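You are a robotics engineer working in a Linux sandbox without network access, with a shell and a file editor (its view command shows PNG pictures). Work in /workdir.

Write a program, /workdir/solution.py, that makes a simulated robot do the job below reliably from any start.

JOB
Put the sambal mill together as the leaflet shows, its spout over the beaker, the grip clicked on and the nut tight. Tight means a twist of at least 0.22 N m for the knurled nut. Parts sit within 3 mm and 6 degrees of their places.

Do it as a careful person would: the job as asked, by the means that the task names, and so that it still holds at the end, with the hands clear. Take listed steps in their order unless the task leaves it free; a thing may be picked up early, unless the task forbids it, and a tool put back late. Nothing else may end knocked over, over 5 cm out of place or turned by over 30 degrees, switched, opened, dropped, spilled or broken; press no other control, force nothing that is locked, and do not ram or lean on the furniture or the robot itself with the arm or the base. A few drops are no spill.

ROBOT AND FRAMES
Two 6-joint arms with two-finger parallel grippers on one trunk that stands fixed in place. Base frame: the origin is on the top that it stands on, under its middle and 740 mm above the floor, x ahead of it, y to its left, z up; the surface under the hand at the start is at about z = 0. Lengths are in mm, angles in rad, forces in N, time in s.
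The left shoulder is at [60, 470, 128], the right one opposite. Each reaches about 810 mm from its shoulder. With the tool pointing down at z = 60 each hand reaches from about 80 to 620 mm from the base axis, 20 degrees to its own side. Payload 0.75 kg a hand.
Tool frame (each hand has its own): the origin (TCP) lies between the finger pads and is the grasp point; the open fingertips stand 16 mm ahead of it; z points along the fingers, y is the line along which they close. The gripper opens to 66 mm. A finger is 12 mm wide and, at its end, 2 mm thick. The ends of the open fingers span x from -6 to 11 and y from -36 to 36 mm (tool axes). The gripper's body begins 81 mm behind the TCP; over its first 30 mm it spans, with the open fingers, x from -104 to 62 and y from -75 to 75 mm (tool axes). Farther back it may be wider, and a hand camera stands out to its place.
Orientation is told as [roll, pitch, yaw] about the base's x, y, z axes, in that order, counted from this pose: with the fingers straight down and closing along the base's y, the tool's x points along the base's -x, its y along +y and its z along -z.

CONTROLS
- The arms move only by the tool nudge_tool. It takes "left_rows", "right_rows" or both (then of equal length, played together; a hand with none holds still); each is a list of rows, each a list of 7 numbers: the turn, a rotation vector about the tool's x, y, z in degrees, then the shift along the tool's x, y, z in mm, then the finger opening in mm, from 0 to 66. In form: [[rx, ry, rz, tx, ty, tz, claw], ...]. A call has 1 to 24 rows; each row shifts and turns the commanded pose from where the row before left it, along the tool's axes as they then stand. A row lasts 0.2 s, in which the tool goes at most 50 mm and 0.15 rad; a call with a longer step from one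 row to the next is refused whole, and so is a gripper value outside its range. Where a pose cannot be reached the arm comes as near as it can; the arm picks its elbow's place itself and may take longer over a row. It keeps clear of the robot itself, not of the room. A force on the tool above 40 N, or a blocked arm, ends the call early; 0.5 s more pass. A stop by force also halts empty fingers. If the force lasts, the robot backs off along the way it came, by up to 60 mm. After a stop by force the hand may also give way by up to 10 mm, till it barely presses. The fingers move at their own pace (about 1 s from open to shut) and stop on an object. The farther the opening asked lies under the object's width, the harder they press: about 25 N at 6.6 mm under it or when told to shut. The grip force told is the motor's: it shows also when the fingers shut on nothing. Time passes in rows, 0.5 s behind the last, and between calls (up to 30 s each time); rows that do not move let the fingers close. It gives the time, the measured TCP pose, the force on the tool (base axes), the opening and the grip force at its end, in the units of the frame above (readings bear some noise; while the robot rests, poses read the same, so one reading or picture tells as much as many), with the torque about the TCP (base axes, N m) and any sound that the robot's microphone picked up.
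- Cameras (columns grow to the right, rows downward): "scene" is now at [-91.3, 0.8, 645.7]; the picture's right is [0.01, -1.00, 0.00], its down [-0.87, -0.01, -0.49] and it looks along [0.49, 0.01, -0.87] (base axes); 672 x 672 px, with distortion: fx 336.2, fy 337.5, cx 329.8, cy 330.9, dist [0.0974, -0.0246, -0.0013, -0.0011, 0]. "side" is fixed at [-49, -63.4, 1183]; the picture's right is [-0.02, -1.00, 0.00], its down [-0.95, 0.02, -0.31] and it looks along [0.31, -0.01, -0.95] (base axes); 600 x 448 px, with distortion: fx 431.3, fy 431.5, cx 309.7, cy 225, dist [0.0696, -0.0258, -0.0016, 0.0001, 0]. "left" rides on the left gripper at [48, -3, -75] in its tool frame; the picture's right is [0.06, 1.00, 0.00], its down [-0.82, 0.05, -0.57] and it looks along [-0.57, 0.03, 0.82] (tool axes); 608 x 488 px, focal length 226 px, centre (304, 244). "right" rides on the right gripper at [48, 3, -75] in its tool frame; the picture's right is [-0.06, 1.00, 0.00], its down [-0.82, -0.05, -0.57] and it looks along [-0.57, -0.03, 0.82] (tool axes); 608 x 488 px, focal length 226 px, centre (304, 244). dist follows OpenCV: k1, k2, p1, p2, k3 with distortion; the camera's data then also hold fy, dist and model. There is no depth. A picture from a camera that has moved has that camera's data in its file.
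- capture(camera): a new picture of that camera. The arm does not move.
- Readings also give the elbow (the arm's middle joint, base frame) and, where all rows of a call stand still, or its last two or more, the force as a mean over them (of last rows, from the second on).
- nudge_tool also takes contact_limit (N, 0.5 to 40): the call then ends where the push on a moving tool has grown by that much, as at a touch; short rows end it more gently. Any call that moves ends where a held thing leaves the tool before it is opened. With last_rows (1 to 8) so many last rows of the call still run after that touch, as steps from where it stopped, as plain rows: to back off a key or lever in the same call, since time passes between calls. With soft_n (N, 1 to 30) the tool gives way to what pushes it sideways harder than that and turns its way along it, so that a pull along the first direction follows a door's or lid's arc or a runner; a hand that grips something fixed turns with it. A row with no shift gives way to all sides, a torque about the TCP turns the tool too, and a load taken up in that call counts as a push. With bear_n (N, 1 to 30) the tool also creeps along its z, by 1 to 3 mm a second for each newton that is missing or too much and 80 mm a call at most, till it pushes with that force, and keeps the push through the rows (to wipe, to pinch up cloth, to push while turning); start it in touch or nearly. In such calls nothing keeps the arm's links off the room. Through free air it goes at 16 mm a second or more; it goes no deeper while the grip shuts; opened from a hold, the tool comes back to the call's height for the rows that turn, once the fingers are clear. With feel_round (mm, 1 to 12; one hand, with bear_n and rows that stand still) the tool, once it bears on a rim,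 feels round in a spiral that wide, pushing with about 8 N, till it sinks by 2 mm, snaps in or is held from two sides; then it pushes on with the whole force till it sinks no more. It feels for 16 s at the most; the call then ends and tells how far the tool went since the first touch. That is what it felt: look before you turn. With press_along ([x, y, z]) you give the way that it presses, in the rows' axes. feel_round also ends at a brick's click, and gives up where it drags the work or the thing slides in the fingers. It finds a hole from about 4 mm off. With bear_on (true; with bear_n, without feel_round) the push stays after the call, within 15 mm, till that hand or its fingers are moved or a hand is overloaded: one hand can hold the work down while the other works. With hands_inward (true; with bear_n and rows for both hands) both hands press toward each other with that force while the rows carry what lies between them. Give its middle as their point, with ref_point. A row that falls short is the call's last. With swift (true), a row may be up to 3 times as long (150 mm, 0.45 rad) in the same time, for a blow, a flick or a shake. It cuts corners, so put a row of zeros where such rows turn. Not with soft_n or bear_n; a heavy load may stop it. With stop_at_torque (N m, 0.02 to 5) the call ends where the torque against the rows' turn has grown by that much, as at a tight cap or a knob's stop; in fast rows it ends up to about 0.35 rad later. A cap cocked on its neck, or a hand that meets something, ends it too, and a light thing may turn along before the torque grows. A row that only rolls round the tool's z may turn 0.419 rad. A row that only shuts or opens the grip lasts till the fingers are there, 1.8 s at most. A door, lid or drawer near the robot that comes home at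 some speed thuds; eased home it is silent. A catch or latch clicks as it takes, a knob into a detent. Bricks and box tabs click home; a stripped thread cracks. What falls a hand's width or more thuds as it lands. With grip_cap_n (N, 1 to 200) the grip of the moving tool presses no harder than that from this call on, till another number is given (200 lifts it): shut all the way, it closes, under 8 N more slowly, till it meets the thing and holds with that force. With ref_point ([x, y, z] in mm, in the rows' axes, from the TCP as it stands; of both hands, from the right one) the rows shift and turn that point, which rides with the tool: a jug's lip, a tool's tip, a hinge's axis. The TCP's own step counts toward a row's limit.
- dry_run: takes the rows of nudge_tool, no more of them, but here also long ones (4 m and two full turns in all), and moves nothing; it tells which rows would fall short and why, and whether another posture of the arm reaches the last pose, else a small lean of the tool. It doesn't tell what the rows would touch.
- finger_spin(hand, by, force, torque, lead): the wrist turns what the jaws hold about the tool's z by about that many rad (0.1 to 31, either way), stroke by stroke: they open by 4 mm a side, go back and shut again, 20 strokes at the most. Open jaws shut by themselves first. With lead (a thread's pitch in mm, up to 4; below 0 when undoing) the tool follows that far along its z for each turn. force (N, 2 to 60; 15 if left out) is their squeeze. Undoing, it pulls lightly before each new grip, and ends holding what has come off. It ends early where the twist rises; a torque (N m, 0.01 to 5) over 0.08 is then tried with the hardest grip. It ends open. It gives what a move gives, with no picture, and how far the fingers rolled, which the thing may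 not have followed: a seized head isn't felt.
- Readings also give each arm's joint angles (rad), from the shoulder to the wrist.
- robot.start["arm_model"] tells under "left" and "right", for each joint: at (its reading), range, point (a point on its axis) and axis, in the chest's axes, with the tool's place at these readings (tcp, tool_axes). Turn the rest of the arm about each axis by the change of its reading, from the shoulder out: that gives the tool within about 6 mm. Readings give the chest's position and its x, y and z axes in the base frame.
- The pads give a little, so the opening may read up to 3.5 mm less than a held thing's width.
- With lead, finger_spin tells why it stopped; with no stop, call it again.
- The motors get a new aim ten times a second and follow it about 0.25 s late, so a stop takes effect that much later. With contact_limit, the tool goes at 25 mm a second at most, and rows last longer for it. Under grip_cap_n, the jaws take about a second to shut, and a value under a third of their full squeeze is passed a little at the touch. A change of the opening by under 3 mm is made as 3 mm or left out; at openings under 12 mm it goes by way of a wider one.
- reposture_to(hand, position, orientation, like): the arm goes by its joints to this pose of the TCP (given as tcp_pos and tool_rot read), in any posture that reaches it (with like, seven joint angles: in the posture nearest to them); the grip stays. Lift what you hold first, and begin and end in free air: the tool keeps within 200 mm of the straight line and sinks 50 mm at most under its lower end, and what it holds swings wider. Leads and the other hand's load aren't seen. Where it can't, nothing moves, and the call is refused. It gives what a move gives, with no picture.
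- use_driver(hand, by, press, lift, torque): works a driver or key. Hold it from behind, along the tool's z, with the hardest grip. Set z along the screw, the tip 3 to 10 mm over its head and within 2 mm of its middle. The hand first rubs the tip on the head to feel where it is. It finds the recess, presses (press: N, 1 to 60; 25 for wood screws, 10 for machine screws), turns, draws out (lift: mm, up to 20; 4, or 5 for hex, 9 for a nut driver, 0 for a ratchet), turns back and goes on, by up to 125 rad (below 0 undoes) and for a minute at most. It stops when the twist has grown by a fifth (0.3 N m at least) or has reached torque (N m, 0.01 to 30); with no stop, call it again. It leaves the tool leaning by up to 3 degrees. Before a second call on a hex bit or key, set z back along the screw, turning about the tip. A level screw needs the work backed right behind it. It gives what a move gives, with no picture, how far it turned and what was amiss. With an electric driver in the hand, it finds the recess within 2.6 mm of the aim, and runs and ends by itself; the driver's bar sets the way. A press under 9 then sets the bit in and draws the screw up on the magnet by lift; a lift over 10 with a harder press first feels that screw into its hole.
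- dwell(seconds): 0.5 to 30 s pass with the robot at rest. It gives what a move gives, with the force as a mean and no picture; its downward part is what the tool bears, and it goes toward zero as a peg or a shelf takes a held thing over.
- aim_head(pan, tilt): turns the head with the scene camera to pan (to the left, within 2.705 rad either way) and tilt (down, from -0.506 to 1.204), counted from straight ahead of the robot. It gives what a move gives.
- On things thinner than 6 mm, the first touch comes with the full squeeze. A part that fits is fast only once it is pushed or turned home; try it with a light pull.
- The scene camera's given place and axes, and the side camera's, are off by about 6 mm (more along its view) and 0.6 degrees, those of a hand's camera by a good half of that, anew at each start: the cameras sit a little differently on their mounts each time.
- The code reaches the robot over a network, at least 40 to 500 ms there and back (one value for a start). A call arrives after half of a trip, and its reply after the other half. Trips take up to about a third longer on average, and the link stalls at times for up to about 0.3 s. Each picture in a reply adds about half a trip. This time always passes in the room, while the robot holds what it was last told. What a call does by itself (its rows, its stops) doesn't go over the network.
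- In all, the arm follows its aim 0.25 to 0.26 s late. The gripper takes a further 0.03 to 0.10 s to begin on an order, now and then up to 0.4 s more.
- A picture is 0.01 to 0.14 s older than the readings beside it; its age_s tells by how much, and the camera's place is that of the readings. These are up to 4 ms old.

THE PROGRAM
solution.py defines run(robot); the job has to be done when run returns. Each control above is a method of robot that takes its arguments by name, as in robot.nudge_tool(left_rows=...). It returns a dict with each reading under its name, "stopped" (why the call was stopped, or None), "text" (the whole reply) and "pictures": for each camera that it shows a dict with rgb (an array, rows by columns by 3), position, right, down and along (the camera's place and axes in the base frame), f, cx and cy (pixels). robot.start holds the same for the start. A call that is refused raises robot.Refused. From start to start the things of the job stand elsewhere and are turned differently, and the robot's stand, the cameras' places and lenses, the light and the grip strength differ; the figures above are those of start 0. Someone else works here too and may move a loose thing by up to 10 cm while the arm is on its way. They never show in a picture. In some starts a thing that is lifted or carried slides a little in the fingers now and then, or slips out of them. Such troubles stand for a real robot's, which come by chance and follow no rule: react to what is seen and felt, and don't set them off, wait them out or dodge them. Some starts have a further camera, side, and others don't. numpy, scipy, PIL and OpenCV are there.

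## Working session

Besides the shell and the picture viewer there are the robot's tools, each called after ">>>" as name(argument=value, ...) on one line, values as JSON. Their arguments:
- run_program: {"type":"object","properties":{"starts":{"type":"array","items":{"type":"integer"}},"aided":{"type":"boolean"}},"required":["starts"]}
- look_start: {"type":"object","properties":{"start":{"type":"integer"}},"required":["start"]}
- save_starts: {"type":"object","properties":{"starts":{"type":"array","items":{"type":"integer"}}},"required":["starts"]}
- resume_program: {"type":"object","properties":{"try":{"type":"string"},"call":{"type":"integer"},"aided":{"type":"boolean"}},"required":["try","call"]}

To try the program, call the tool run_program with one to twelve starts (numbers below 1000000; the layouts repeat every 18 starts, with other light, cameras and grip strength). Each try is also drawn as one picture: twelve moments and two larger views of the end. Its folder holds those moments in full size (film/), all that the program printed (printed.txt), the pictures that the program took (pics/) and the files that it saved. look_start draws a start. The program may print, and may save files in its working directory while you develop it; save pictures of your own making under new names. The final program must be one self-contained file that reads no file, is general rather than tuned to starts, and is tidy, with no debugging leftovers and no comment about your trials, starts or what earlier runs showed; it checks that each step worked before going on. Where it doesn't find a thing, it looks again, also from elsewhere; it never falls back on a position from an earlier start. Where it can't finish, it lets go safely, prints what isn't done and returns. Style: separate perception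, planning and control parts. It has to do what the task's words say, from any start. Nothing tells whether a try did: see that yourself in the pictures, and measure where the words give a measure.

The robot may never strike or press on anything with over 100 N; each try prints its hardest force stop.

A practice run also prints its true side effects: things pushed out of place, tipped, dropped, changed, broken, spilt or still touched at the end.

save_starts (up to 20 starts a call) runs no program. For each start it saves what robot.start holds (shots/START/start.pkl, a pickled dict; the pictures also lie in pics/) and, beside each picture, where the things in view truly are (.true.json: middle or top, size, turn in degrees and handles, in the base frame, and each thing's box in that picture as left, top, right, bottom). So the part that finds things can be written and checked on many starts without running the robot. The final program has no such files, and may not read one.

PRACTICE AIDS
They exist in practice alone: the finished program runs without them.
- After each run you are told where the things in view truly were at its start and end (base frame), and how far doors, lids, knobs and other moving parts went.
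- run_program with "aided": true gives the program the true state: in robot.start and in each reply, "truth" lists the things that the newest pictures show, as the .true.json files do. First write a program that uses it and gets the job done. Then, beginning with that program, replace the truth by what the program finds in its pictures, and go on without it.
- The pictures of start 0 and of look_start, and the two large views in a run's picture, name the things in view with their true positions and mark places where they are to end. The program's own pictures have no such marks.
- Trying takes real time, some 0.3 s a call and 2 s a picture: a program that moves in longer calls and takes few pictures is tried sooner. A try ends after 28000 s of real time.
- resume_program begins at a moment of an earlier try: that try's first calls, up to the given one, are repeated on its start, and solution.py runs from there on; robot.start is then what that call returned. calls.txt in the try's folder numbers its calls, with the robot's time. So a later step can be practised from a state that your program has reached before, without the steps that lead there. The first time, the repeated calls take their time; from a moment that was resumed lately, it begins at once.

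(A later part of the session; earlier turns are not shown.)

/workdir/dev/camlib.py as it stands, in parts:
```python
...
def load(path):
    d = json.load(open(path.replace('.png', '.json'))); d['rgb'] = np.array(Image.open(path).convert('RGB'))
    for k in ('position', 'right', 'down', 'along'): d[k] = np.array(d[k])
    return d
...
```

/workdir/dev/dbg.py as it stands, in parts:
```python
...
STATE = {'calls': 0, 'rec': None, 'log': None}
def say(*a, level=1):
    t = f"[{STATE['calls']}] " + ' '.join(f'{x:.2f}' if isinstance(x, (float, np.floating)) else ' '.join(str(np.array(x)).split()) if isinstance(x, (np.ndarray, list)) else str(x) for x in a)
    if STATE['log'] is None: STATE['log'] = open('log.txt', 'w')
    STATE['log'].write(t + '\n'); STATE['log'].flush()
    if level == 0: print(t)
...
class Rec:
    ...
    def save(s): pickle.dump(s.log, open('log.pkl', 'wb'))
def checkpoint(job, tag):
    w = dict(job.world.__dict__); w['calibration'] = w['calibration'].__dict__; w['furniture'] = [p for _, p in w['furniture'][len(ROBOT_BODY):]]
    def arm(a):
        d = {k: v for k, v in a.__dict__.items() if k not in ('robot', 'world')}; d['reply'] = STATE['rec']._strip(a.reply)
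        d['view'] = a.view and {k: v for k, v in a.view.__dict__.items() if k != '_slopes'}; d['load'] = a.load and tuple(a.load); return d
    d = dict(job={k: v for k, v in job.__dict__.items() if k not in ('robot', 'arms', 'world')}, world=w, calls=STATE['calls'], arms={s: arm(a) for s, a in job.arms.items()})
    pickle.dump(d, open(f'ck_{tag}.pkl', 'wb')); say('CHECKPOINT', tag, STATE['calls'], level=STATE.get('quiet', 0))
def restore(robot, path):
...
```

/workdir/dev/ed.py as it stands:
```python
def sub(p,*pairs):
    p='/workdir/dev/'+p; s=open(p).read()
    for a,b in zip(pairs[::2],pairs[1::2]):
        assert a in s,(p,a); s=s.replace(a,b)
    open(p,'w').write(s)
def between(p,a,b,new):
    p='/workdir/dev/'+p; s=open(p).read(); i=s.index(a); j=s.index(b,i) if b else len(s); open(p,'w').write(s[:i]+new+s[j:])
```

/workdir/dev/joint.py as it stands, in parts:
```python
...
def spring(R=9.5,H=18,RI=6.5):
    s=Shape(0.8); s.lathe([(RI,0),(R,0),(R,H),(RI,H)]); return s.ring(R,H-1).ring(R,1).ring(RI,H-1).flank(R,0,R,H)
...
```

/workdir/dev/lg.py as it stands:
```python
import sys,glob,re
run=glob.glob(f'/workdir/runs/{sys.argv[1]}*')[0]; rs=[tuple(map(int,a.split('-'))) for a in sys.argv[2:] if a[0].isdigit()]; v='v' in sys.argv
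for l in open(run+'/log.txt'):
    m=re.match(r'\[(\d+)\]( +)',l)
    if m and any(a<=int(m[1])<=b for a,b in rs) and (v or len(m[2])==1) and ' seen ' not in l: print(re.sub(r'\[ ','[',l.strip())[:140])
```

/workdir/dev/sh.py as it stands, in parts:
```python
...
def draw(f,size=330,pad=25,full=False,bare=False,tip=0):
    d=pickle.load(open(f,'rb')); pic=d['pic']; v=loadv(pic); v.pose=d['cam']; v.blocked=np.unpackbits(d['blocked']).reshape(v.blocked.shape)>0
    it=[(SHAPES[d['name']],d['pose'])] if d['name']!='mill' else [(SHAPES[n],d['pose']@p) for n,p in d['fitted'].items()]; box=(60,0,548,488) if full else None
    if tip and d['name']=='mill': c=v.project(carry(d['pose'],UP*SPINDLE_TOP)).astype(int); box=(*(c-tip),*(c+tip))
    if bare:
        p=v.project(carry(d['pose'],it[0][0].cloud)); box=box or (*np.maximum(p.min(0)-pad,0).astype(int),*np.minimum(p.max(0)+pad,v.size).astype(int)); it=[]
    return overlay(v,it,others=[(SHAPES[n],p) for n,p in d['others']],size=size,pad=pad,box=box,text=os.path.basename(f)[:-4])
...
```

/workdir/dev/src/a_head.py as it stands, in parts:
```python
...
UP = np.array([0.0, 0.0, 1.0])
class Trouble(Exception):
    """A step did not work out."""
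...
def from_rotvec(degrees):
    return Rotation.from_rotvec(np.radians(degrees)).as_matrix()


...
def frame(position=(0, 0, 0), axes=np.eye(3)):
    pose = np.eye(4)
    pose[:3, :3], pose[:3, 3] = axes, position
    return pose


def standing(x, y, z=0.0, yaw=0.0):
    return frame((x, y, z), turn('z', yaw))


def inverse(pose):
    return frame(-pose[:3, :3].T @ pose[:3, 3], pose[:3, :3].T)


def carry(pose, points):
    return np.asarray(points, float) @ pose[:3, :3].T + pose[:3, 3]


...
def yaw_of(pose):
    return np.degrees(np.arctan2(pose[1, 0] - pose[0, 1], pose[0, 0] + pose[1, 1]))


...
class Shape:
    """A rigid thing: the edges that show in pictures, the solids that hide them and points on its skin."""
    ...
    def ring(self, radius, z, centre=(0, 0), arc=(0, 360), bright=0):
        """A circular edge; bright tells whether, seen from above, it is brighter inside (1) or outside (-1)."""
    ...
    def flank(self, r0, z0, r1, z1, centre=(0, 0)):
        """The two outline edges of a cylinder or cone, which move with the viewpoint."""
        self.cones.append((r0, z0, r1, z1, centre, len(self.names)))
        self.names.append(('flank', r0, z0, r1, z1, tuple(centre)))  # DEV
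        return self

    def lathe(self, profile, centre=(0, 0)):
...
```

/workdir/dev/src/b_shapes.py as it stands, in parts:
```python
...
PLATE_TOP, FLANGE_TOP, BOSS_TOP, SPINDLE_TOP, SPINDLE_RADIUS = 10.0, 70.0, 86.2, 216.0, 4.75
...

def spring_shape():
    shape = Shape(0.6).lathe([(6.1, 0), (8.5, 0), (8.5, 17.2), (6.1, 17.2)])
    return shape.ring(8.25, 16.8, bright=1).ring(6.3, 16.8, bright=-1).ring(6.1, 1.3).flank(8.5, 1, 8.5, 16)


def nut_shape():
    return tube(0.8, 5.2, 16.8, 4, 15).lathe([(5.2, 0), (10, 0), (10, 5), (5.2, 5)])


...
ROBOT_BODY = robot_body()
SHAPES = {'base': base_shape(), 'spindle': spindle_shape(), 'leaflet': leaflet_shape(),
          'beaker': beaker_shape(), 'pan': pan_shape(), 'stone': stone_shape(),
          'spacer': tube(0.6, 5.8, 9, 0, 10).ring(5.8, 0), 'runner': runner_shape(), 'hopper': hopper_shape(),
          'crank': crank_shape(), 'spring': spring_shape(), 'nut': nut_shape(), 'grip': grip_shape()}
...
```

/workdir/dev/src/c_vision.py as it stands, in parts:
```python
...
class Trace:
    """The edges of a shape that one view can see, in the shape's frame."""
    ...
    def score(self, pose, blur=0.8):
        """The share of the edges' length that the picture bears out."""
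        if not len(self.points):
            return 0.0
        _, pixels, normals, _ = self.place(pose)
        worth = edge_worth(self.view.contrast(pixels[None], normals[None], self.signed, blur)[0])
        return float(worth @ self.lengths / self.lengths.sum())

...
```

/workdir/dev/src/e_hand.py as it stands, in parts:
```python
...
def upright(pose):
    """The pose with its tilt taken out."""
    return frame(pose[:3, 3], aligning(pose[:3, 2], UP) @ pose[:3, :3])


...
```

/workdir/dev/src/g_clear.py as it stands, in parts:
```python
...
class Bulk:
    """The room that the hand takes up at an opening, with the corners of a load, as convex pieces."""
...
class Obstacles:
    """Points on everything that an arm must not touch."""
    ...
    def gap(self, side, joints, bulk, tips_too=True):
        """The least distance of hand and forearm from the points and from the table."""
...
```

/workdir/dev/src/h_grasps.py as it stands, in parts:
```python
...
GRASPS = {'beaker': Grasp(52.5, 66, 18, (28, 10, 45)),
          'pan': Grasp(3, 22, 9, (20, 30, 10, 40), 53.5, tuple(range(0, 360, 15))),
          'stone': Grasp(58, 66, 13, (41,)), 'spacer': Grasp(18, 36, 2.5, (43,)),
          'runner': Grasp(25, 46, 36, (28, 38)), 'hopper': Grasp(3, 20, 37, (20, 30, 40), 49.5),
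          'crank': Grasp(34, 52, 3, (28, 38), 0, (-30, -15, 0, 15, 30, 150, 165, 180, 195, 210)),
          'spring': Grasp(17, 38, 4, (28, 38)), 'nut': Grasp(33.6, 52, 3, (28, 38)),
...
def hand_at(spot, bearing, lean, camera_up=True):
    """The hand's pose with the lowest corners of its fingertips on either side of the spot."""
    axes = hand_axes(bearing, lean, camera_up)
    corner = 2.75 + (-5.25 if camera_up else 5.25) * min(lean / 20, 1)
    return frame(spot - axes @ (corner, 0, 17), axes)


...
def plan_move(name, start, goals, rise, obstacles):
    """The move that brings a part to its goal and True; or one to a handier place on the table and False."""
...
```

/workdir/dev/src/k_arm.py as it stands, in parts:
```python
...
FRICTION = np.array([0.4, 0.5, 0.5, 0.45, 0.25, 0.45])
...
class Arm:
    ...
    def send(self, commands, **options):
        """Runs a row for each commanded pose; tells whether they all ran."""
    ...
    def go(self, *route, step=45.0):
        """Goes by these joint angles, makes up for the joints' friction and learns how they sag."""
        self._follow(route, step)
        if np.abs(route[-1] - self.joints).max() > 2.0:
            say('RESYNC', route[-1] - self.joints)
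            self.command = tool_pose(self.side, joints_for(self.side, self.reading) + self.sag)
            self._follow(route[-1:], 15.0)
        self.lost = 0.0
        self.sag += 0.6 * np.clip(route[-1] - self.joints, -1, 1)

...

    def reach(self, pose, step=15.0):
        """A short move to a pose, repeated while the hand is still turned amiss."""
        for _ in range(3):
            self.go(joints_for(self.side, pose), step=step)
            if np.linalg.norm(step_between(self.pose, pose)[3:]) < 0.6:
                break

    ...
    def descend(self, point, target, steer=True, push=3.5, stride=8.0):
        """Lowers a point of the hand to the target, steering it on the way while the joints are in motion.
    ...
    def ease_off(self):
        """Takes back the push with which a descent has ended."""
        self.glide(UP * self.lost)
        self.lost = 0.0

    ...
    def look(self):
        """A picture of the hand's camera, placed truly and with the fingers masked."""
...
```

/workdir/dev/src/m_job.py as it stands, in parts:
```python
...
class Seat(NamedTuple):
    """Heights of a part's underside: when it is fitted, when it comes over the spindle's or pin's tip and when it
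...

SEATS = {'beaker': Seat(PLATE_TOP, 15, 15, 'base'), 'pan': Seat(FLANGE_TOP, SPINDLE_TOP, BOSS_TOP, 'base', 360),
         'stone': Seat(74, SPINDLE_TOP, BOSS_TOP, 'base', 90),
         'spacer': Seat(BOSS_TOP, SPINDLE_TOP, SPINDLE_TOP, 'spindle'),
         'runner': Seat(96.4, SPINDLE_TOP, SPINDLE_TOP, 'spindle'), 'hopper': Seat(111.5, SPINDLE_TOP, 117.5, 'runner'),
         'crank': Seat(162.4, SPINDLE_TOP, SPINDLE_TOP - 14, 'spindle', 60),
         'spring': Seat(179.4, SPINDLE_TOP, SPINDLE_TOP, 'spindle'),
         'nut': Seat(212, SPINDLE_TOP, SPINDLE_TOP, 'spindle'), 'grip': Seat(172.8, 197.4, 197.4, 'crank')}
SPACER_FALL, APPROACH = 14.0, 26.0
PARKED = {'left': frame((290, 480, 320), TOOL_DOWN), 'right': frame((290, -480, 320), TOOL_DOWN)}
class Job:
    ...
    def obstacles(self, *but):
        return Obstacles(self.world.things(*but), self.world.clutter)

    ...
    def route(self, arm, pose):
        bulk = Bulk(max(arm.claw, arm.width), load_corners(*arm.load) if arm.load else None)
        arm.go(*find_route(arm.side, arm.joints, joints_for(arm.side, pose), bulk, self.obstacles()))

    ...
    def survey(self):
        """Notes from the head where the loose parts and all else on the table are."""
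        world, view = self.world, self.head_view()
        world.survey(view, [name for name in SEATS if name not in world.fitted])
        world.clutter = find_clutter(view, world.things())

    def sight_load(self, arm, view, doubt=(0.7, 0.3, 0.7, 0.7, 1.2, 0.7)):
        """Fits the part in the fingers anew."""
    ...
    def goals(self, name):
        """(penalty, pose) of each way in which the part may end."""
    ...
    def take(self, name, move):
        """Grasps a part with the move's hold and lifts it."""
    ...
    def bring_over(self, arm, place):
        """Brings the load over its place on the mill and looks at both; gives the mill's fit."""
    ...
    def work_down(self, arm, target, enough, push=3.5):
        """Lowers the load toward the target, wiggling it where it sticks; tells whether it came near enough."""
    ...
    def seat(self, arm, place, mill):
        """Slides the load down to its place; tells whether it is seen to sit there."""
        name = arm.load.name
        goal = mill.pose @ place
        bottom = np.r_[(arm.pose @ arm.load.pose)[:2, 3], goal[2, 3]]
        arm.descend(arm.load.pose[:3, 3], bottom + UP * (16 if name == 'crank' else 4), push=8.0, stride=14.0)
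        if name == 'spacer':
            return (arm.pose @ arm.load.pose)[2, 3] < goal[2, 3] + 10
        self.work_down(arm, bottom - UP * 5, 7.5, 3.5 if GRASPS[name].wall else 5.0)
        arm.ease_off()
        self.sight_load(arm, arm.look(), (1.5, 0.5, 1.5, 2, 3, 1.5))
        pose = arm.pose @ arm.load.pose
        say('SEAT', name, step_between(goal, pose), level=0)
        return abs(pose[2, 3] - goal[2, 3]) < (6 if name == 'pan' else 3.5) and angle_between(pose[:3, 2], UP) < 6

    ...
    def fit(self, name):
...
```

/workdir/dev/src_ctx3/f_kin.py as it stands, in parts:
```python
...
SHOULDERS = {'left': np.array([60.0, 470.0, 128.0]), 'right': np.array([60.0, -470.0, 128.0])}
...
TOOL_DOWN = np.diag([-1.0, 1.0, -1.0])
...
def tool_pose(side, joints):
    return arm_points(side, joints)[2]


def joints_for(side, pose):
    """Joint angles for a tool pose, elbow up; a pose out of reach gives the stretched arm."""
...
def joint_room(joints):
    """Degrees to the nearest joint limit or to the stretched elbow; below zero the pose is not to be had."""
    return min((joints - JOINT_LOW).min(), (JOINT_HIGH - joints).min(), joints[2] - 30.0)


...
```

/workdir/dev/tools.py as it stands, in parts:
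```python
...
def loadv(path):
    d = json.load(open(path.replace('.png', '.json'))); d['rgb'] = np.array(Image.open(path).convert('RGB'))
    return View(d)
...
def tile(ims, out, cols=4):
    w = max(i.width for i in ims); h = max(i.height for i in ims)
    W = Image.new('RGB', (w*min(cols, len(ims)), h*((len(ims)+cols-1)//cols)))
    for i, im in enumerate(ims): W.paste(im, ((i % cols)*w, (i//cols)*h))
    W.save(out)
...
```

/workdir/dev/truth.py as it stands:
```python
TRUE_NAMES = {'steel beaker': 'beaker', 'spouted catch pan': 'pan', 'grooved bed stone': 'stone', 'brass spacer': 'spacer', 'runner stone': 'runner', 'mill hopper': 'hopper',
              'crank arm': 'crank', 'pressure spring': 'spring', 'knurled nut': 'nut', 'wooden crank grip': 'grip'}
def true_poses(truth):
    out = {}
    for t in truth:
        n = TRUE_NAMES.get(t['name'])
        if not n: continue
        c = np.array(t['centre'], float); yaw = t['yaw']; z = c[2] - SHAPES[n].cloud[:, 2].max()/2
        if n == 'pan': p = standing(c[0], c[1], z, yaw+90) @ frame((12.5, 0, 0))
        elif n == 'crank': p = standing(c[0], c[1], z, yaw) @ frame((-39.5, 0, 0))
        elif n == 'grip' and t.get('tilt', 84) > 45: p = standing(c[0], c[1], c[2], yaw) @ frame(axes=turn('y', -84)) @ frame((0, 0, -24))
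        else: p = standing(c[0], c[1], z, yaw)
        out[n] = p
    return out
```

View /workdir/v/a.png

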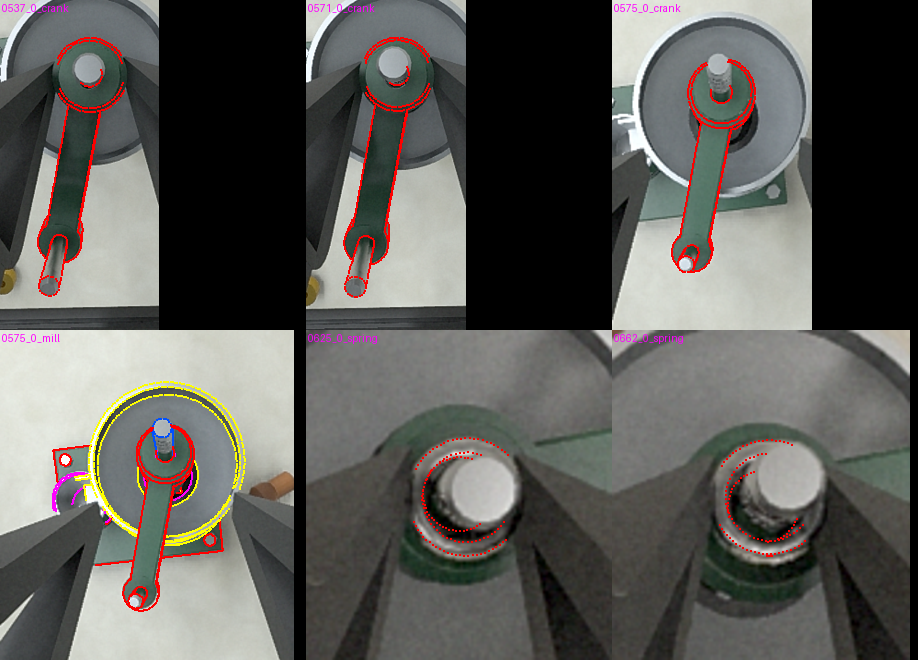

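```bash
cd /workdir/dev; python - <<'E'
from sh import *
run='/workdir/runs/022_start0/fits/'
fs=[sorted(glob.glob(run+f'{n:04d}_*spring.pkl'))[0] for n in (580,583,595,598,600,625)]
tile([draw(f,size=200,pad=10,bare=b) for b in (True,False) for f in fs],'/workdir/v/a.png',6)
E
cat tools.py | head -40
```

```text
import json, glob, pickle, sys, os, time
import numpy as np, cv2
from PIL import Image, ImageDraw
np.set_printoptions(suppress=True, precision=2, linewidth=170)
for _f in sorted(glob.glob('/workdir/dev/src/*.py')):
    exec(compile(open(_f).read(), _f, 'exec'))
def loadv(path):
    d = json.load(open(path.replace('.png', '.json'))); d['rgb'] = np.array(Image.open(path).convert('RGB'))
    return View(d)
def overlay(view, items, scale=3, box=None, pad=12, others=(), gamma=0.7, size=None, text=None):
    pix = []
    for k, (shape, pose) in enumerate(items):
        t = Trace(view, shape, pose, [o for j, o in enumerate(items) if j != k] + list(others))
        pix.append(t.place(pose)[1])
    if box is None:
        allp = np.vstack(pix)
        if len(allp) == 0: allp = np.array([[0, 0], view.size])
        lo = np.maximum(allp.min(0)-pad, 0).astype(int); hi = np.minimum(allp.max(0)+pad, view.size).astype(int)
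        box = (*lo, *hi)
    if size: scale = size/max(box[2]-box[0], box[3]-box[1])
    im = Image.fromarray((255*(view.rgb/255.)**gamma).astype(np.uint8)).crop(box)
    im = im.resize((int(im.width*scale), int(im.height*scale)), Image.BICUBIC)
    d = ImageDraw.Draw(im)
    for k, P in enumerate(pix):
        for u, v in (P+0.5-box[:2])*scale:
            d.rectangle((u-0.5, v-0.5, u+0.5, v+0.5), fill=[(255, 0, 0), (0, 80, 255), (255, 0, 255), (255, 255, 0)][k % 4])
    if text: d.text((2, 2), text, fill=(255, 0, 255))
    return im
def tile(ims, out, cols=4):
    w = max(i.width for i in ims); h = max(i.height for i in ims)
    W = Image.new('RGB', (w*min(cols, len(ims)), h*((len(ims)+cols-1)//cols)))
    for i, im in enumerate(ims): W.paste(im, ((i % cols)*w, (i//cols)*h))
    W.save(out)
def search(view, shape, pose, doubt, n=150, keep=6, others=(), seed=0):
    rng = np.random.default_rng(seed); tr = Trace(view, shape, pose, others)
    c = [stepped(pose, rng.normal(size=6)*doubt*0.8) for _ in range(n*10)]
    s = [tr.score(p, 1.4) for p in c]
    fits = [fit_shape(view, shape, c[i], doubt, others, prior=pose) for i in np.argsort(s)[::-1][:keep]]
    return max(fits, key=lambda f: f.score)
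def report(shape, obs, spread=1.3):
```

View /workdir/v/a.png

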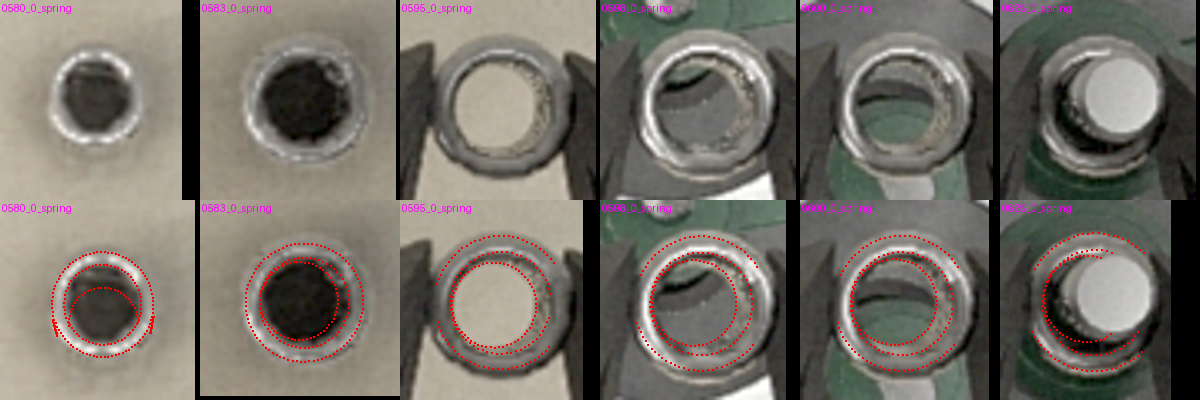

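```bash
cd /workdir/dev; cat > sp1.py <<'E'
from sh import *
run='/workdir/runs/022_start0/fits/'
fs=[sorted(glob.glob(run+f'{n:04d}_*spring.pkl'))[0] for n in (580,583,595,598,600)]
R=np.arange(5,11,0.25); print('   ',''.join('%5.2f'%r for r in R))
for f in fs:
    d=pickle.load(open(f,'rb')); v=loadv(d['pic']); v.pose=d['cam']; v.blocked=np.unpackbits(d['blocked']).reshape(v.blocked.shape)>0
    P=d['pose'].copy()
    if '058' in f: P[2,3]=0
    for br in (0,1,-1):
        print(f[-16:-13],''.join('%5.2f'%Trace(v,Shape(0.5).ring(r,16.5,bright=br),P).score(P) for r in R),br)
E
python sp1.py
```

```text
     5.00 5.25 5.50 5.75 6.00 6.25 6.50 6.75 7.00 7.25 7.50 7.75 8.00 8.25 8.50 8.75 9.00 9.25 9.50 9.7510.0010.2510.5010.75
580  0.91 0.94 0.96 0.97 0.97 0.97 0.96 0.93 0.87 0.75 0.63 0.54 0.55 0.62 0.66 0.66 0.60 0.50 0.37 0.27 0.19 0.15 0.12 0.12 0
580  0.00 0.00 0.00 0.00 0.00 0.00 0.00 0.00 0.00 0.00 0.09 0.35 0.52 0.62 0.66 0.66 0.58 0.44 0.29 0.18 0.09 0.05 0.02 0.00 1
580  0.91 0.94 0.96 0.97 0.97 0.97 0.96 0.93 0.87 0.75 0.54 0.19 0.03 0.00 0.00 0.00 0.02 0.05 0.08 0.09 0.10 0.10 0.11 0.12 -1
583  0.84 0.90 0.89 0.90 0.91 0.93 0.94 0.91 0.84 0.69 0.44 0.29 0.31 0.37 0.39 0.39 0.36 0.33 0.28 0.18 0.09 0.04 0.02 0.03 0
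583  0.00 0.00 0.00 0.00 0.00 0.00 0.00 0.00 0.00 0.01 0.06 0.13 0.22 0.29 0.28 0.26 0.27 0.27 0.25 0.17 0.09 0.03 0.01 0.00 1
583  0.84 0.90 0.89 0.90 0.91 0.93 0.94 0.91 0.84 0.68 0.38 0.16 0.09 0.07 0.11 0.12 0.09 0.06 0.03 0.01 0.01 0.01 0.02 0.03 -1
595  0.65 0.69 0.71 0.68 0.68 0.74 0.72 0.60 0.37 0.28 0.37 0.47 0.52 0.60 0.63 0.65 0.68 0.78 0.68 0.55 0.49 0.45 0.35 0.12 0
595  0.65 0.69 0.70 0.61 0.51 0.44 0.33 0.24 0.18 0.24 0.35 0.43 0.37 0.35 0.31 0.19 0.06 0.00 0.00 0.00 0.00 0.00 0.00 0.00 1
595  0.00 0.00 0.01 0.07 0.17 0.31 0.39 0.36 0.19 0.04 0.02 0.04 0.14 0.25 0.32 0.46 0.62 0.78 0.68 0.55 0.49 0.45 0.35 0.12 -1
598  0.32 0.43 0.56 0.60 0.59 0.66 0.69 0.73 0.76 0.76 0.69 0.55 0.45 0.58 0.74 0.80 0.81 0.81 0.75 0.62 0.48 0.41 0.36 0.31 0
598  0.21 0.34 0.38 0.24 0.10 0.05 0.01 0.01 0.35 0.47 0.53 0.48 0.44 0.58 0.74 0.73 0.69 0.61 0.55 0.52 0.45 0.40 0.34 0.24 1
598  0.11 0.09 0.18 0.36 0.50 0.61 0.68 0.72 0.41 0.28 0.16 0.08 0.01 0.01 0.00 0.07 0.12 0.20 0.20 0.10 0.03 0.00 0.02 0.07 -1
600  0.45 0.46 0.46 0.53 0.61 0.65 0.68 0.62 0.62 0.62 0.60 0.54 0.47 0.53 0.58 0.64 0.69 0.70 0.60 0.45 0.31 0.19 0.10 0.04 0
600  0.23 0.28 0.23 0.05 0.09 0.11 0.09 0.12 0.39 0.50 0.54 0.50 0.42 0.50 0.56 0.50 0.47 0.41 0.31 0.19 0.13 0.12 0.10 0.04 1
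600  0.22 0.18 0.23 0.48 0.52 0.54 0.59 0.50 0.24 0.12 0.06 0.04 0.05 0.03 0.01 0.14 0.21 0.29 0.29 0.26 0.19 0.08 0.01 0.00 -1
```

```bash
cd /workdir/dev; python - <<'E'
import pickle,numpy as np
L=pickle.load(open('/workdir/runs/022_start0/log.pkl','rb'))
t=[e[2] for e in L if e[0]=='capture'][-1]['truth']
for x in t[:20]: print(str(x)[:260])
E
ls /workdir/runs/022_start0; cat /workdir/runs/022_start0/printed.txt | tail -3 | cut -c1-300; ls /workdir/v
```

```text
{'name': 'steel beaker', 'centre': [250.0, 31.0, 33.0], 'size': [56.0, 56.0, 45.0], 'yaw': 51.0, 'tilt': 0, 'foot_top_z': [10.0, 55.0]}
{'name': 'spouted catch pan', 'centre': [328.0, 30.0, 84.0], 'size': [110.0, 135.0, 28.0], 'yaw': -90.0, 'tilt': 0, 'foot_top_z': [70.0, 98.0]}
{'name': 'grooved bed stone', 'centre': [341.0, 30.0, 85.0], 'size': [58.0, 58.0, 22.0], 'yaw': 90.0, 'tilt': 0, 'foot_top_z': [74.0, 96.0]}
{'name': 'brass spacer', 'centre': [341.0, 30.0, 92.0], 'size': [18.0, 18.0, 10.0], 'yaw': 164.0, 'tilt': 0, 'foot_top_z': [87.0, 97.0]}
{'name': 'runner stone', 'centre': [341.0, 30.0, 137.0], 'size': [58.0, 58.0, 80.0], 'yaw': 11.0, 'tilt': 0, 'foot_top_z': [97.0, 177.0]}
{'name': 'mill hopper', 'centre': [340.0, 29.0, 135.0], 'size': [102.0, 102.0, 46.0], 'yaw': 122.0, 'tilt': 0, 'foot_top_z': [112.0, 158.0]}
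{'name': 'crank arm', 'centre': [328.0, -8.0, 181.0], 'size': [113.0, 34.0, 35.0], 'yaw': -109.0, 'tilt': 0, 'foot_top_z': [164.0, 199.0]}
{'name': 'pressure spring', 'centre': [341.0, 31.0, 190.0], 'size': [19.0, 19.0, 18.0], 'yaw': -95.0, 'tilt': 1, 'foot_top_z': [181.0, 200.0]}
{'name': 'knurled nut', 'centre': [182.0, -227.0, 8.0], 'size': [34.0, 34.0, 15.0], 'yaw': -113.0, 'tilt': 0, 'foot_top_z': [0.0, 15.0]}
{'name': 'wooden crank grip', 'centre': [456.0, 21.0, 14.0], 'size': [30.0, 30.0, 48.0], 'yaw': 23.0, 'tilt': 84, 'foot_top_z': [-3.0, 32.0]}
{'name': 'leaflet', 'centre': [625.0, -262.0, 133.0], 'size': [420.0, 193.0, 265.0], 'yaw': -91.0, 'tilt': 0, 'foot_top_z': [0.0, 265.0]}
{'name': 'tomato', 'centre': [586.0, 335.0, 25.0], 'size': [52.0, 50.0, 43.0], 'yaw': -10.0, 'tilt': 0, 'foot_top_z': [4.0, 47.0]}
calls.txt
ck_crank.pkl
ck_hopper.pkl
ck_runner.pkl
film
film.png
fits
log.pkl
log.txt
pics
printed.txt
solution.py
    raise Trouble(f'the {name} does not go on')
<run_path>.Trouble: the spring does not go on

a.png
a0.png
a1.png
a2.png
j2.pkl
j3.pkl
k3.pkl
scenes0.png
scenes1.png
```

```bash
cd /workdir/dev; python - <<'E'
from ed import *
between('src/b_shapes.py',"def spring_shape","def nut_shape",'''def spring_shape():
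    shape = Shape(0.6).lathe([(6.1, 0), (9.2, 0), (9.2, 17), (6.1, 17)]).flank(9.2, 1, 9.2, 16)
    return shape.ring(9.2, 16.8).ring(8.3, 16.8, bright=1).ring(6.4, 16.8).ring(6.1, 1.3)


''')
between('src/m_job.py',"SEATS = {","SPACER_FALL",'''SEATS = {'beaker': Seat(PLATE_TOP, 15, 15, 'base'), 'pan': Seat(FLANGE_TOP, SPINDLE_TOP, BOSS_TOP, 'base', 360),
         'stone': Seat(74, SPINDLE_TOP, BOSS_TOP, 'base', 90),
         'spacer': Seat(87, SPINDLE_TOP, SPINDLE_TOP, 'spindle'),
         'runner': Seat(97, SPINDLE_TOP, SPINDLE_TOP, 'spindle'), 'hopper': Seat(112, SPINDLE_TOP, 118, 'runner'),
         'crank': Seat(163.3, SPINDLE_TOP, SPINDLE_TOP - 14, 'spindle', 60),
         'spring': Seat(180.5, SPINDLE_TOP, SPINDLE_TOP, 'spindle'),
         'nut': Seat(212, SPINDLE_TOP, SPINDLE_TOP, 'spindle'), 'grip': Seat(173.5, 198.3, 198.3, 'crank')}
''')
sub('src/m_job.py',"SPACER_FALL, APPROACH = 14.0","SPACER_FALL, APPROACH = 13.0",
"""        self.work_down(arm, bottom - UP * 5, 7.5, 3.5 if GRASPS[name].wall else 5.0)
        arm.ease_off()
        self.sight_load(arm, arm.look(), (1.5, 0.5, 1.5, 2, 3, 1.5))
        pose = arm.pose @ arm.load.pose
""","""        self.work_down(arm, bottom - UP * 5, 7.5, 3.5 if GRASPS[name].wall else 5.0)
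        if name != 'spring':
            self.sight_load(arm, arm.look(), (1.5, 0.5, 1.5, 2, 3, 1.5))
        pose = arm.pose @ arm.load.pose
        arm.ease_off()
""")
sub('src/k_arm.py',"        if np.abs(route[-1] - self.joints).max() > 2.0:","        if np.abs(route[-1] - self.joints).max() > 2.5:",
"    def reach(self",'''    def sweep(self, poses, **options):
        """Runs through closely spaced poses, making up for the joints' friction; tells whether it got to the end."""
        way = np.array([joints_for(self.side, pose) for pose in poses])
        aims = way - self.offsets + self.sag + FRICTION * np.tanh(np.gradient(way, axis=0) / 0.2)
        return self.send([tool_pose(self.side, aim) for aim in aims], **options)

    def reach(self''')
E
cat >> src/h_grasps.py <<'E'


class Stroke(NamedTuple):
    """An arm turns the nut clockwise, with the hand at this lean, through these bearings."""
    side: str
    lean: float
    bearings: np.ndarray

    def poses(self, nut):
        """The hand's poses for a nut whose underside has its middle at that point."""
        return [hand_at(nut + UP * GRASPS['nut'].height, bearing, self.lean, False) for bearing in self.bearings]


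def plan_stroke(tip, obstacles):
    """The handiest stroke for a nut that starts at the spindle's tip: wide, and with the hand nearly upright."""
    strokes, bulk, bearings = [], Bulk(GRASPS['nut'].opening), np.arange(540, -180, -7.5)
    for side in SHOULDERS:
        for lean in range(0, 50, 8):
            high, low = ([joints_for(side, pose) for pose in Stroke(side, lean, bearings).poses(tip + UP * lift)]
                         for lift in (10, -25))
            run = []
            for bearing, a, b, before in zip(bearings, high, low, high[:1] + high):
                fine = min(joint_room(a), joint_room(b)) > 5 and np.abs(a - before).max() < 12
                run = run + [bearing] if fine and obstacles.gap(side, b, bulk) > 0 else []
                if 8 < len(run) < 25:
                    strokes.append(Stroke(side, lean, np.array(run)))
    if not strokes:
        raise Trouble('neither arm can turn the nut')
    return max(strokes, key=lambda stroke: 7.5 * len(stroke.bearings) - 2.5 * stroke.lean)
E
cat > t_nut.py <<'E'
RESUME, STEPS = None, []
def tr(name='nut'):
    t=[x for x in STATE['truth'] or [] if name in x['name']]
    return [(x['centre'],x['yaw'],x['tilt'],x['foot_top_z']) for x in t]
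def run(robot):
    robot = Rec(robot)
    try:
        job = restore(robot, RESUME); world=job.world
        job.fit('spring'); checkpoint(job,'spring'); robot.save()
        name='nut'; job.survey(); seat=SEATS[name]
        move, final = plan_move(name, world.loose[name], job.goals(name), seat.entry + APPROACH + 6 - seat.height, job.obstacles(name))
        say('plan',move.side,final,joints_for(move.side, move.goal @ move.hold),level=0)
        job.take(name, move); arm=job.arms[move.side]
        place = inverse(world.base) @ move.goal
        mill = job.bring_over(arm, place); job.mill=mill.pose
        checkpoint(job,'over')
        tip=carry(mill.pose,UP*SPINDLE_TOP)
        arm.descend(arm.load.pose[:3, 3], tip+UP*0.5)
        say('left',arm.descend(arm.load.pose[:3, 3], tip-UP*12,False,3.5,4.0),level=0)
        arm.look(); say(tr(),level=0); checkpoint(job,'tip')
    except Exception:
        say(traceback.format_exc(), level=0)
    robot.save()
E
./build.sh 022_start0/ck_crank.pkl "" t_nut.py
python - <<'E'
from tools import *
for s in range(18):
    L=pickle.load(open(f'/workdir/dev/lay{s}.pkl','rb')); B=standing(*L['base'][:2,3],0,yaw_of(L['base']))
    ob=Obstacles(ROBOT_BODY+[(SHAPES['base'],B)]+([(SHAPES['leaflet'],L['leaflet'])] if L.get('leaflet') is not None else [])); t=time.time()
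    k=plan_stroke(carry(B,UP*216),ob); print(s,k.side,k.lean,k.bearings[0]-k.bearings[-1],end=' | ')
print(time.time()-t)
E
```

```text
0 left 16 127.5 | 1 right 8 157.5 | 2 right 8 142.5 | 3 left 16 142.5 | 4 left 0 172.5 | 5 left 0 172.5 | 6 left 24 142.5 | 7 right 8 165.0 | 8 right 32 120.0 | 9 left 0 172.5 | 10 left 8 142.5 | 11 right 32 105.0 | 12 left 0 172.5 | 13 right 24 142.5 | 14 left 0 172.5 | 15 left 0 172.5 | 16 left 0 172.5 | 17 right 24 120.0 | 0.22167730331420898
```

>>> resume_program(try="022_start0", call=575, aided=true)

```text
start 0: the program ran to its end; ended at 1045 s after 111 calls; force stops 0; side effects: mill nut is still touched; picture: runs/023_start0/film.png
truly, at the start (base frame, mm): steel beaker middle [452.0, 362.0, 23.0], turned 81.0 degrees; spouted catch pan middle [360.0, 222.0, 14.0], turned 98.0 degrees; grooved bed stone middle [136.0, 192.0, 11.0], turned 44.0 degrees; brass spacer middle [237.0, 312.0, 5.0], turned 137.0 degrees; runner stone middle [242.0, -116.0, 40.0], turned -6.0 degrees; mill hopper middle [394.0, -116.0, 23.0], turned 91.0 degrees; crank arm middle [367.0, -318.0, 18.0], turned -66.0 degrees; pressure spring middle [522.0, 126.0, 9.0], turned -74.0 degrees; knurled nut middle [182.0, -227.0, 8.0], turned -113.0 degrees; wooden crank grip middle [456.0, 21.0, 14.0], turned 23.0 degrees; leaflet middle [625.0, -262.0, 133.0], turned -91.0 degrees
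truly, at the end (base frame, mm): steel beaker middle [250.0, 31.0, 33.0], turned 51.0 degrees; spouted catch pan middle [328.0, 30.0, 84.0], turned -90.0 degrees; grooved bed stone middle [341.0, 30.0, 85.0], turned 90.0 degrees; brass spacer middle [341.0, 30.0, 92.0], turned 165.0 degrees; runner stone middle [341.0, 30.0, 137.0], turned 12.0 degrees; mill hopper middle [340.0, 30.0, 135.0], turned 122.0 degrees; crank arm middle [328.0, -8.0, 180.0], turned -108.0 degrees; pressure spring middle [341.0, 30.0, 191.0], turned -97.0 degrees; knurled nut middle [341.0, 30.0, 215.0], turned -175.0 degrees; wooden crank grip middle [456.0, 21.0, 14.0], turned 23.0 degrees; leaflet middle [625.0, -262.0, 133.0], turned -91.0 degrees; tomato middle [591.0, 450.0, 24.0], turned -90.0 degrees; tomato middle [586.0, 335.0, 25.0], turned -10.0 degrees
[644] SEAT spring [-0.55 0.11 1.01 -1.42 -1.1 0.95]
[648] PLACED spring 0.75 [ 0.89 -0.68 -0.84 1.14 -0.26 -0. ]
[648] CHECKPOINT spring 648
[650] plan right True [ 55.27 26.72 55.85 16.08 74.4 144.19]
[675] CHECKPOINT over 675
[685] left 3.19
[686] Traceback (most recent call last):
  File "solution.py", line 1880, in run
    arm.look(); say(tr(),level=0); checkpoint(job,'tip')
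                ~~~^^^^^^^^^^^^^^
  File "solution.py", line 1819, in say
    t = f"[{STATE['calls']}] " + ' '.join(f'{x:.2f}' if isinstance(x, (float, np.floating)) else ' '.join(str(np.array(x)).split()) if isinstance(x, (np.ndarray, list)) else str(x) for x in a)
                                 ~~~~~~~~^^^^^^^^^^^^^^^^^^^^^^^^^^^^^^^^^^^^^^^^^^^^^^^^^^^^^^^^^^^^^^^^^^^^^^^^^^^^^^^^^^^^^^^^^^^^^^^^^^^^^^^^^^^^^^^^^^^^^^^^^^^^^^^^^^^^^^^^^^^^^^^^^^^^^^^
  File "solution.py", line 1819, in <genexpr>
    t = f"[{STATE['calls']}] " + ' '.join(f'{x:.2f}' if isinstance(x, (float, np.floating)) else ' '.join(str(np.array(x)).split()) if isinstance(x, (np.ndarray, list)) else str(x) for x in a)
                                                                                                              ~~~~~~~~^^^
ValueError: setting an array element with a sequence. The requested array has an inhomogeneous shape after 2 dimensions. The detected shape was (1, 4) + inhomogeneous part.
```

```bash
cd /workdir/dev; python lg.py 023 576-675 | cut -c1-130;  python lg.py 023 676-686 v | cut -c1-130; python sh.py 023 648 669-675 size=240 cols=4 pad=15
```

```text
[577] plan spring left 0.85 True [-29.93 37.44 78.77 -27.25 46.59 -119. ] [-50.91 16.04 78.26 -19.17 64.59 -135.77]
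[579] part spring 0.66 221.48 [0.31 0.16 -4.19 0. 0. 0. ] [0.22 0.37 1.84]
[582] part spring 0.72 328.90 [0.67 0.68 1.29 0. 0. 0. ] [0.17 0.15 0.95]
[589] at [1.14 -0.08 0.6 ] [0.19 0.21 0.34]
[590] width 17.60 25.50
[593] held spring 0.76 310.05 [0.31 -1.78 0.72 0.08 -1.68 -0.04] [0.16 0.14 0.6 0.56 0.59 1.5 ]
[596] held spring 0.72 312.64 [0.53 0.43 0.35 0.99 0.16 0. ] [0.15 0.17 0.5 0.64 0.53 0.7 ]
[596] mill 0.70 759.38 tip [-0.04 0.26 -1.22] [-0.19 -0.15 -1.09]
[598] held spring 0.67 311.44 [0.22 -0.03 0.07 0. -0.3 0. ] [0.15 0.19 0.5 0.71 0.53 0.7 ]
[598] mill 0.65 586.34 tip [0.18 0.86 0.63] [-0.1 -0.1 0.06]
[598] over (array([-4.17, 23.64,  0.  ]), array([ 4.17, -23.64,   0.  ])) [-4.47 24.04 -1.91 -0.26 0.37 -0.2 ]
[605] aimed [8.17 4.87 -0.45 -0.49 0.07 0.02]
[608] left 3.13 [6.8 -7.8 6.9]
[610] left 2.68 [5. -4.8 9.5]
[612] left 3.11 [1.2 0.8 8.7]
[619] held spring 0.73 309.74 [-0. 0.06 0.49 0.2 -0.1 -0. ] [0.15 0.16 0.5 0.59 0.53 0.7 ]
[619] mill 0.69 764.96 tip [-0.04 0.18 -1.39] [-0.12 -0.13 -1.06]
[622] held spring 0.66 305.22 [0.08 -0.14 0.74 -0.36 -0.28 0. ] [0.16 0.18 0.5 0.67 0.55 0.7 ]
[622] mill 0.63 568.16 tip [0.18 0.46 0.59] [-0.11 -0.18 0.13]
[622] over (array([-4.17, 23.64,  0.  ]), array([ 4.17, -23.64,   0.  ])) [-3.42 25.22 0.44 0.46 -0.38 0.4 ]
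[629] aimed [-0.02 -0.02 -0.66 0.18 -0.56 0.21]
[632] left -5.00 [6.7 -9.1 3.8]
[643] left -1.49 [8.4 -5.3 8.2]
[644] SEAT spring [-0.55 0.11 1.01 -1.42 -1.1 0.95]
[648] mill 0.67 1010.75 tip [-0.21 0.3 -0.05] [0.07 -0.21 -0.82]
[648] fitted spring [0.75 0.76 0.76] 197.87 [0.88 -0.69 -0.84 1.14 -0.28 0.01] [0.43 0.66 1.6 1.67 1.51 5. ]
[648] PLACED spring 0.75 [0.89 -0.68 -0.84 1.14 -0.26 -0. ]
[648] CHECKPOINT spring 648
[650] plan right True [55.27 26.72 55.85 16.08 74.4 144.19]
[652] part nut 0.98 236.21 [-3.01 2.84 -3.72 0. 0. 0. ] [0.28 0.2 1.02]
[655] part nut 0.98 253.96 [1.37 -0.36 3.96 0. 0. 0. ] [0.16 0.16 0.45]
[662] at [-0.13 0.05 -0.19] [-0.27 0.6 0.09]
[663] width 33.00 24.70
[666] held nut 0.98 249.87 [-0.43 0.33 1.81 -0.09 -1.02 0.02] [0.39 0.34 0.3 1.48 1.71 1.5 ]
[669] RESYNC [-0.01 -0.85 3.19 0.03 -1.93 -0.24]
[672] held nut 0.95 249.98 [-0.04 -0.18 0.08 0.27 0.02 -0. ] [0.17 0.25 0.27 1.09 0.68 0.7 ]
[672] mill 0.76 564.63 tip [1.49 -1.77 -1.41] [-0.27 0.33 -1.35]
[674] held nut 0.95 249.67 [0.06 0.05 -0.14 -0.04 -0.1 0. ] [0.17 0.25 0.28 1.09 0.68 0.7 ]
[674] mill 0.76 772.06 tip [0.03 1.19 1.18] [-0.33 -0.07 0.15]
[674] over (array([5.9 , 33.48,  0.  ]), array([-17.  , -29.44,   0.  ])) [15.68 32.56 2.7 -0.01 -0.24 0.27]
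[675] CHECKPOINT over 675
[676]   down [-2.28 -0.88 -25.65] 8.00 [1.8 2.3 3.8]
[677]   down [-2.13 -1.52 -8.54] 8.00 [7.7 11.2 3.3]
[678]   down [-1.03 -0.31 -1.15] 2.85 [9.9 14. 4.6]
[679]   down [-0.01 -0.07 0.44] 2.00 [10.4 14.1 4.2]
[680]   down [0.03 -0.43 -8.24] 4.00 [9.1 14.3 3.6]
[681]   down [0.77 -0.65 -4.26] 3.50 [8.5 13.6 3.7]
[682]   down [0.76 -0.56 -3.35] 3.50 [8.8 12.9 4.7]
[683]   down [0.77 -0.64 -3.26] 3.50 [9.1 14. 5.3]
[684]   down [0.72 -0.69 -3.28] 3.50 [9.1 11.9 6.3]
[685]   down [0.67 -0.81 -3.19] 4.00 [7.6 10.1 8.1]
[685] left 3.19
[686] Traceback (most recent call last):
```

View /workdir/v/a.png

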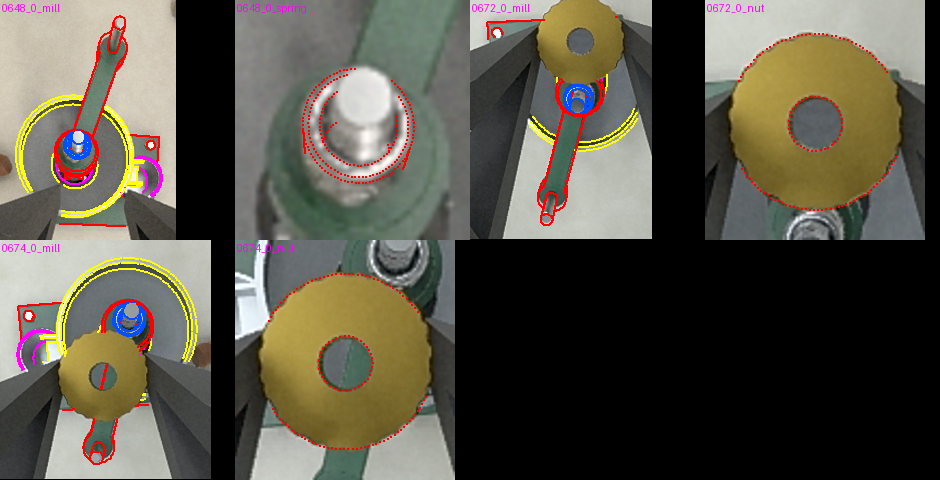

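```bash
cd /workdir/dev; python lg.py 023 599-605 v | cut -c1-130; cat > q3.py <<'E'
from tools import *
run=glob.glob(f'/workdir/runs/{sys.argv[1]}*')[0]; L=pickle.load(open(run+'/log.pkl','rb')); side=sys.argv[2]; a,b=map(int,sys.argv[3].split('-'))
np.set_printoptions(suppress=True,precision=1,linewidth=200)
def rd(r): return frame(r[side+'_tcp_pos'],Rotation.from_euler('xyz',r[side+'_tool_rot']).as_matrix()@TOOL_DOWN)
off=0; c=rd(L[0][2])
if len(sys.argv)>4:
    d=pickle.load(open('/workdir/runs/'+sys.argv[4],'rb')); off=d['calls']; c=d['arms'][side]['command']; print('sag',d['arms'][side]['sag'])
for i in range(1,b+1-off):
    n,kw,r=L[i]
    if n!='nudge_tool' or side+'_rows' not in kw: continue
    for row in kw[side+'_rows']: c=c@frame(row[3:6],from_rotvec(row[:3]))
    if r['stopped']: c=rd(r)
    if i+off>=a: print(i+off,len(kw[side+'_rows']),joints_for(side,rd(r)),joints_for(side,c)-joints_for(side,rd(r)),rd(r)[:3,3],np.array(r[side+'_contact_force']))
E
python q3.py 023 left 594-605 022_start0/ck_crank.pkl;  python q3.py 023 right 662-678 022_start0/ck_crank.pkl
```

```text
[600]   down [0.92 1.07 -15.32] 7.40 [6.8 -10.1 5. ]
[601]   down [0.01 0.41 -9.73] 5.11 [9.1 -10.8 4. ]
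[602]   down [0.52 -0.06 -5.84] 3.24 [8.1 -11.6 3.8]
[603]   down [0. 0.08 -5.65] 2.00 [7.9 -9.3 4.2]
[604]   down [-0.27 -0.5 -2.76] 2.49 [8. -9.8 4.7]
[605]   down [8.17 4.87 0.05] 2.00 [6.8 -7.9 2.1]
[605] aimed [8.17 4.87 -0.45 -0.49 0.07 0.02]
sag [ 0.1  1.  -1.5  0.7  0.2  0.3]
594 11 [ -48.5   13.2   70.4  -19.4   76.  -137.7] [ 1.  -0.6 -0.5 -0.4  0.4  0.7] [338.7  57.6 263.2] [-0.8 -0.2 -2.8]
595 3 [ -48.5   12.8   71.8  -19.8   75.  -137. ] [ 1.1 -0.7 -0.2 -0.5  0.3  0.6] [337.   57.7 259.5] [ 2.9 -3.6  0.4]
597 6 [ -51.3   21.2   59.5  -19.3   77.  -140.1] [ 1.3 -0.5  0.  -0.8 -0.   1.2] [343.6  12.3 260.4] [ 3.4 -2.4  2.1]
599 5 [ -50.    16.8   67.   -20.2   75.  -137.6] [ 1.5 -1.1 -0.  -0.8  0.1  1.2] [339.1  34.1 255.6] [  8.6 -10.3   4.4]
600 3 [ -49.8   16.5   68.8  -20.4   73.7 -136.9] [ 1.5 -1.2  0.3 -0.8  0.   1.2] [339.2  35.4 248.7] [  6.8 -10.1   5. ]
601 3 [ -49.7   16.4   70.   -20.6   72.7 -136.4] [ 1.5 -1.3  0.2 -0.8  0.1  1.3] [340.1  36.1 243.1] [  9.1 -10.8   4. ]
602 2 [ -49.7   16.2   71.1  -20.7   71.9 -136.1] [ 1.5 -1.2 -0.  -0.8  0.3  1.2] [339.6  36.6 239.2] [  8.1 -11.6   3.8]
603 2 [ -49.7   16.2   71.2  -20.7   71.7 -136. ] [ 1.5 -1.1  0.2 -0.8  0.1  1.3] [340.1  36.5 239. ] [ 7.9 -9.3  4.2]
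604 2 [ -49.6   16.1   71.8  -20.9   71.3 -135.7] [ 1.4 -1.1  0.1 -0.7  0.1  1.2] [340.4  37.1 236.1] [ 8.  -9.8  4.7]
605 5 [ -50.9   15.8   72.8  -20.4   70.1 -136.8] [ 0.8 -1.2  0.1 -0.5  0.   0.6] [331.9  31.7 233.3] [ 6.8 -7.9  2.1]
sag [-0.2 -0.7  0.2  0.3 -0.7 -0.1]
662 2 [ 44.3   4.9 134.5  32.3  51.9  47.7] [-0.5  0.8  0.4  0.3 -0.4 -0.7] [ 187.4 -228.1   13.8] [-0.1  2.6  3.7]
663 3 [ 44.1   5.1 134.5  32.6  51.9  47.2] [-0.3  0.6  0.4 -0.  -0.5 -0.3] [ 187.2 -228.3   13.1] [-0.9  0.4  4.4]
664 9 [ 44.   -4.3 130.2  28.   64.9  55.8] [-0.1 -0.4 -0.4 -0.2 -0.1  0.4] [ 184.4 -231.6   76.3] [-0.2 -0.5 -5.8]
665 2 [ 44.   -5.1 129.6  27.7  66.2  56.4] [-0.1 -0.4 -0.4 -0.2 -0.1  0.5] [ 184.3 -231.7   82.9] [-1.7  1.  -7.2]
667 17 [ 57.5  42.7  22.3  13.7  89.7 147.7] [-0.3 -0.9  1.1  0.3 -1.  -0.2] [344.2  63.3 258.8] [-6.9 -9.9 -6.4]
668 3 [ 57.5  40.5  29.1  14.1  85.4 146.8] [-0.3 -1.1 -0.5  0.1  0.1 -0. ] [344.1  65.3 246.2] [ 6.  11.3  1.3]
669 4 [ 57.4  40.5  24.9  13.9  88.1 147.1] [-0.3 -1.6  3.   0.2 -2.1 -0.3] [342.5  61.4 268.4] [ -8.7 -13.7  -7.4]
670 3 [ 57.4  39.7  30.4  13.9  84.6 146.9] [-0.3 -1.4  0.2  0.3 -0.3 -0.2] [344.5  64.3 247. ] [11.7 18.   6.3]
671 3 [ 57.4  39.6  29.3  14.   85.5 146.8] [-0.3 -1.4  0.8  0.2 -0.6 -0.1] [343.8  62.6 254.2] [3.9 7.6 1.8]
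673 8 [ 55.3  19.1  62.9  14.9  73.5 142.6] [-0.1 -0.7 -0.1  0.1 -0.4  0. ] [323.6  -3.2 257.8] [ 2.3  1.9 -1.7]
675 6 [ 55.7  27.6  48.2  14.2  78.6 144.6] [ 0.2  0.2 -0.3  0.1 -0.4  0.2] [340.1  26.3 265. ] [ -7.7 -11.8  -8. ]
676 4 [ 55.8  27.6  49.3  14.1  77.1 144.7] [ 0.2 -0.1  0.8  0.3 -0.6 -0.2] [341.3  28.8 260.2] [1.8 2.3 3.8]
677 4 [ 55.9  27.7  52.1  14.   75.2 144.6] [ 0.2 -1.3  1.2  0.4 -0.9 -0.6] [341.3  29.7 243.1] [ 7.7 11.2  3.3]
678 2 [ 56.   27.4  53.9  14.1  74.2 144.3] [ 0.2 -1.5  0.8  0.4 -0.8 -0.5] [340.3  28.6 235.7] [ 9.9 14.   4.6]
```

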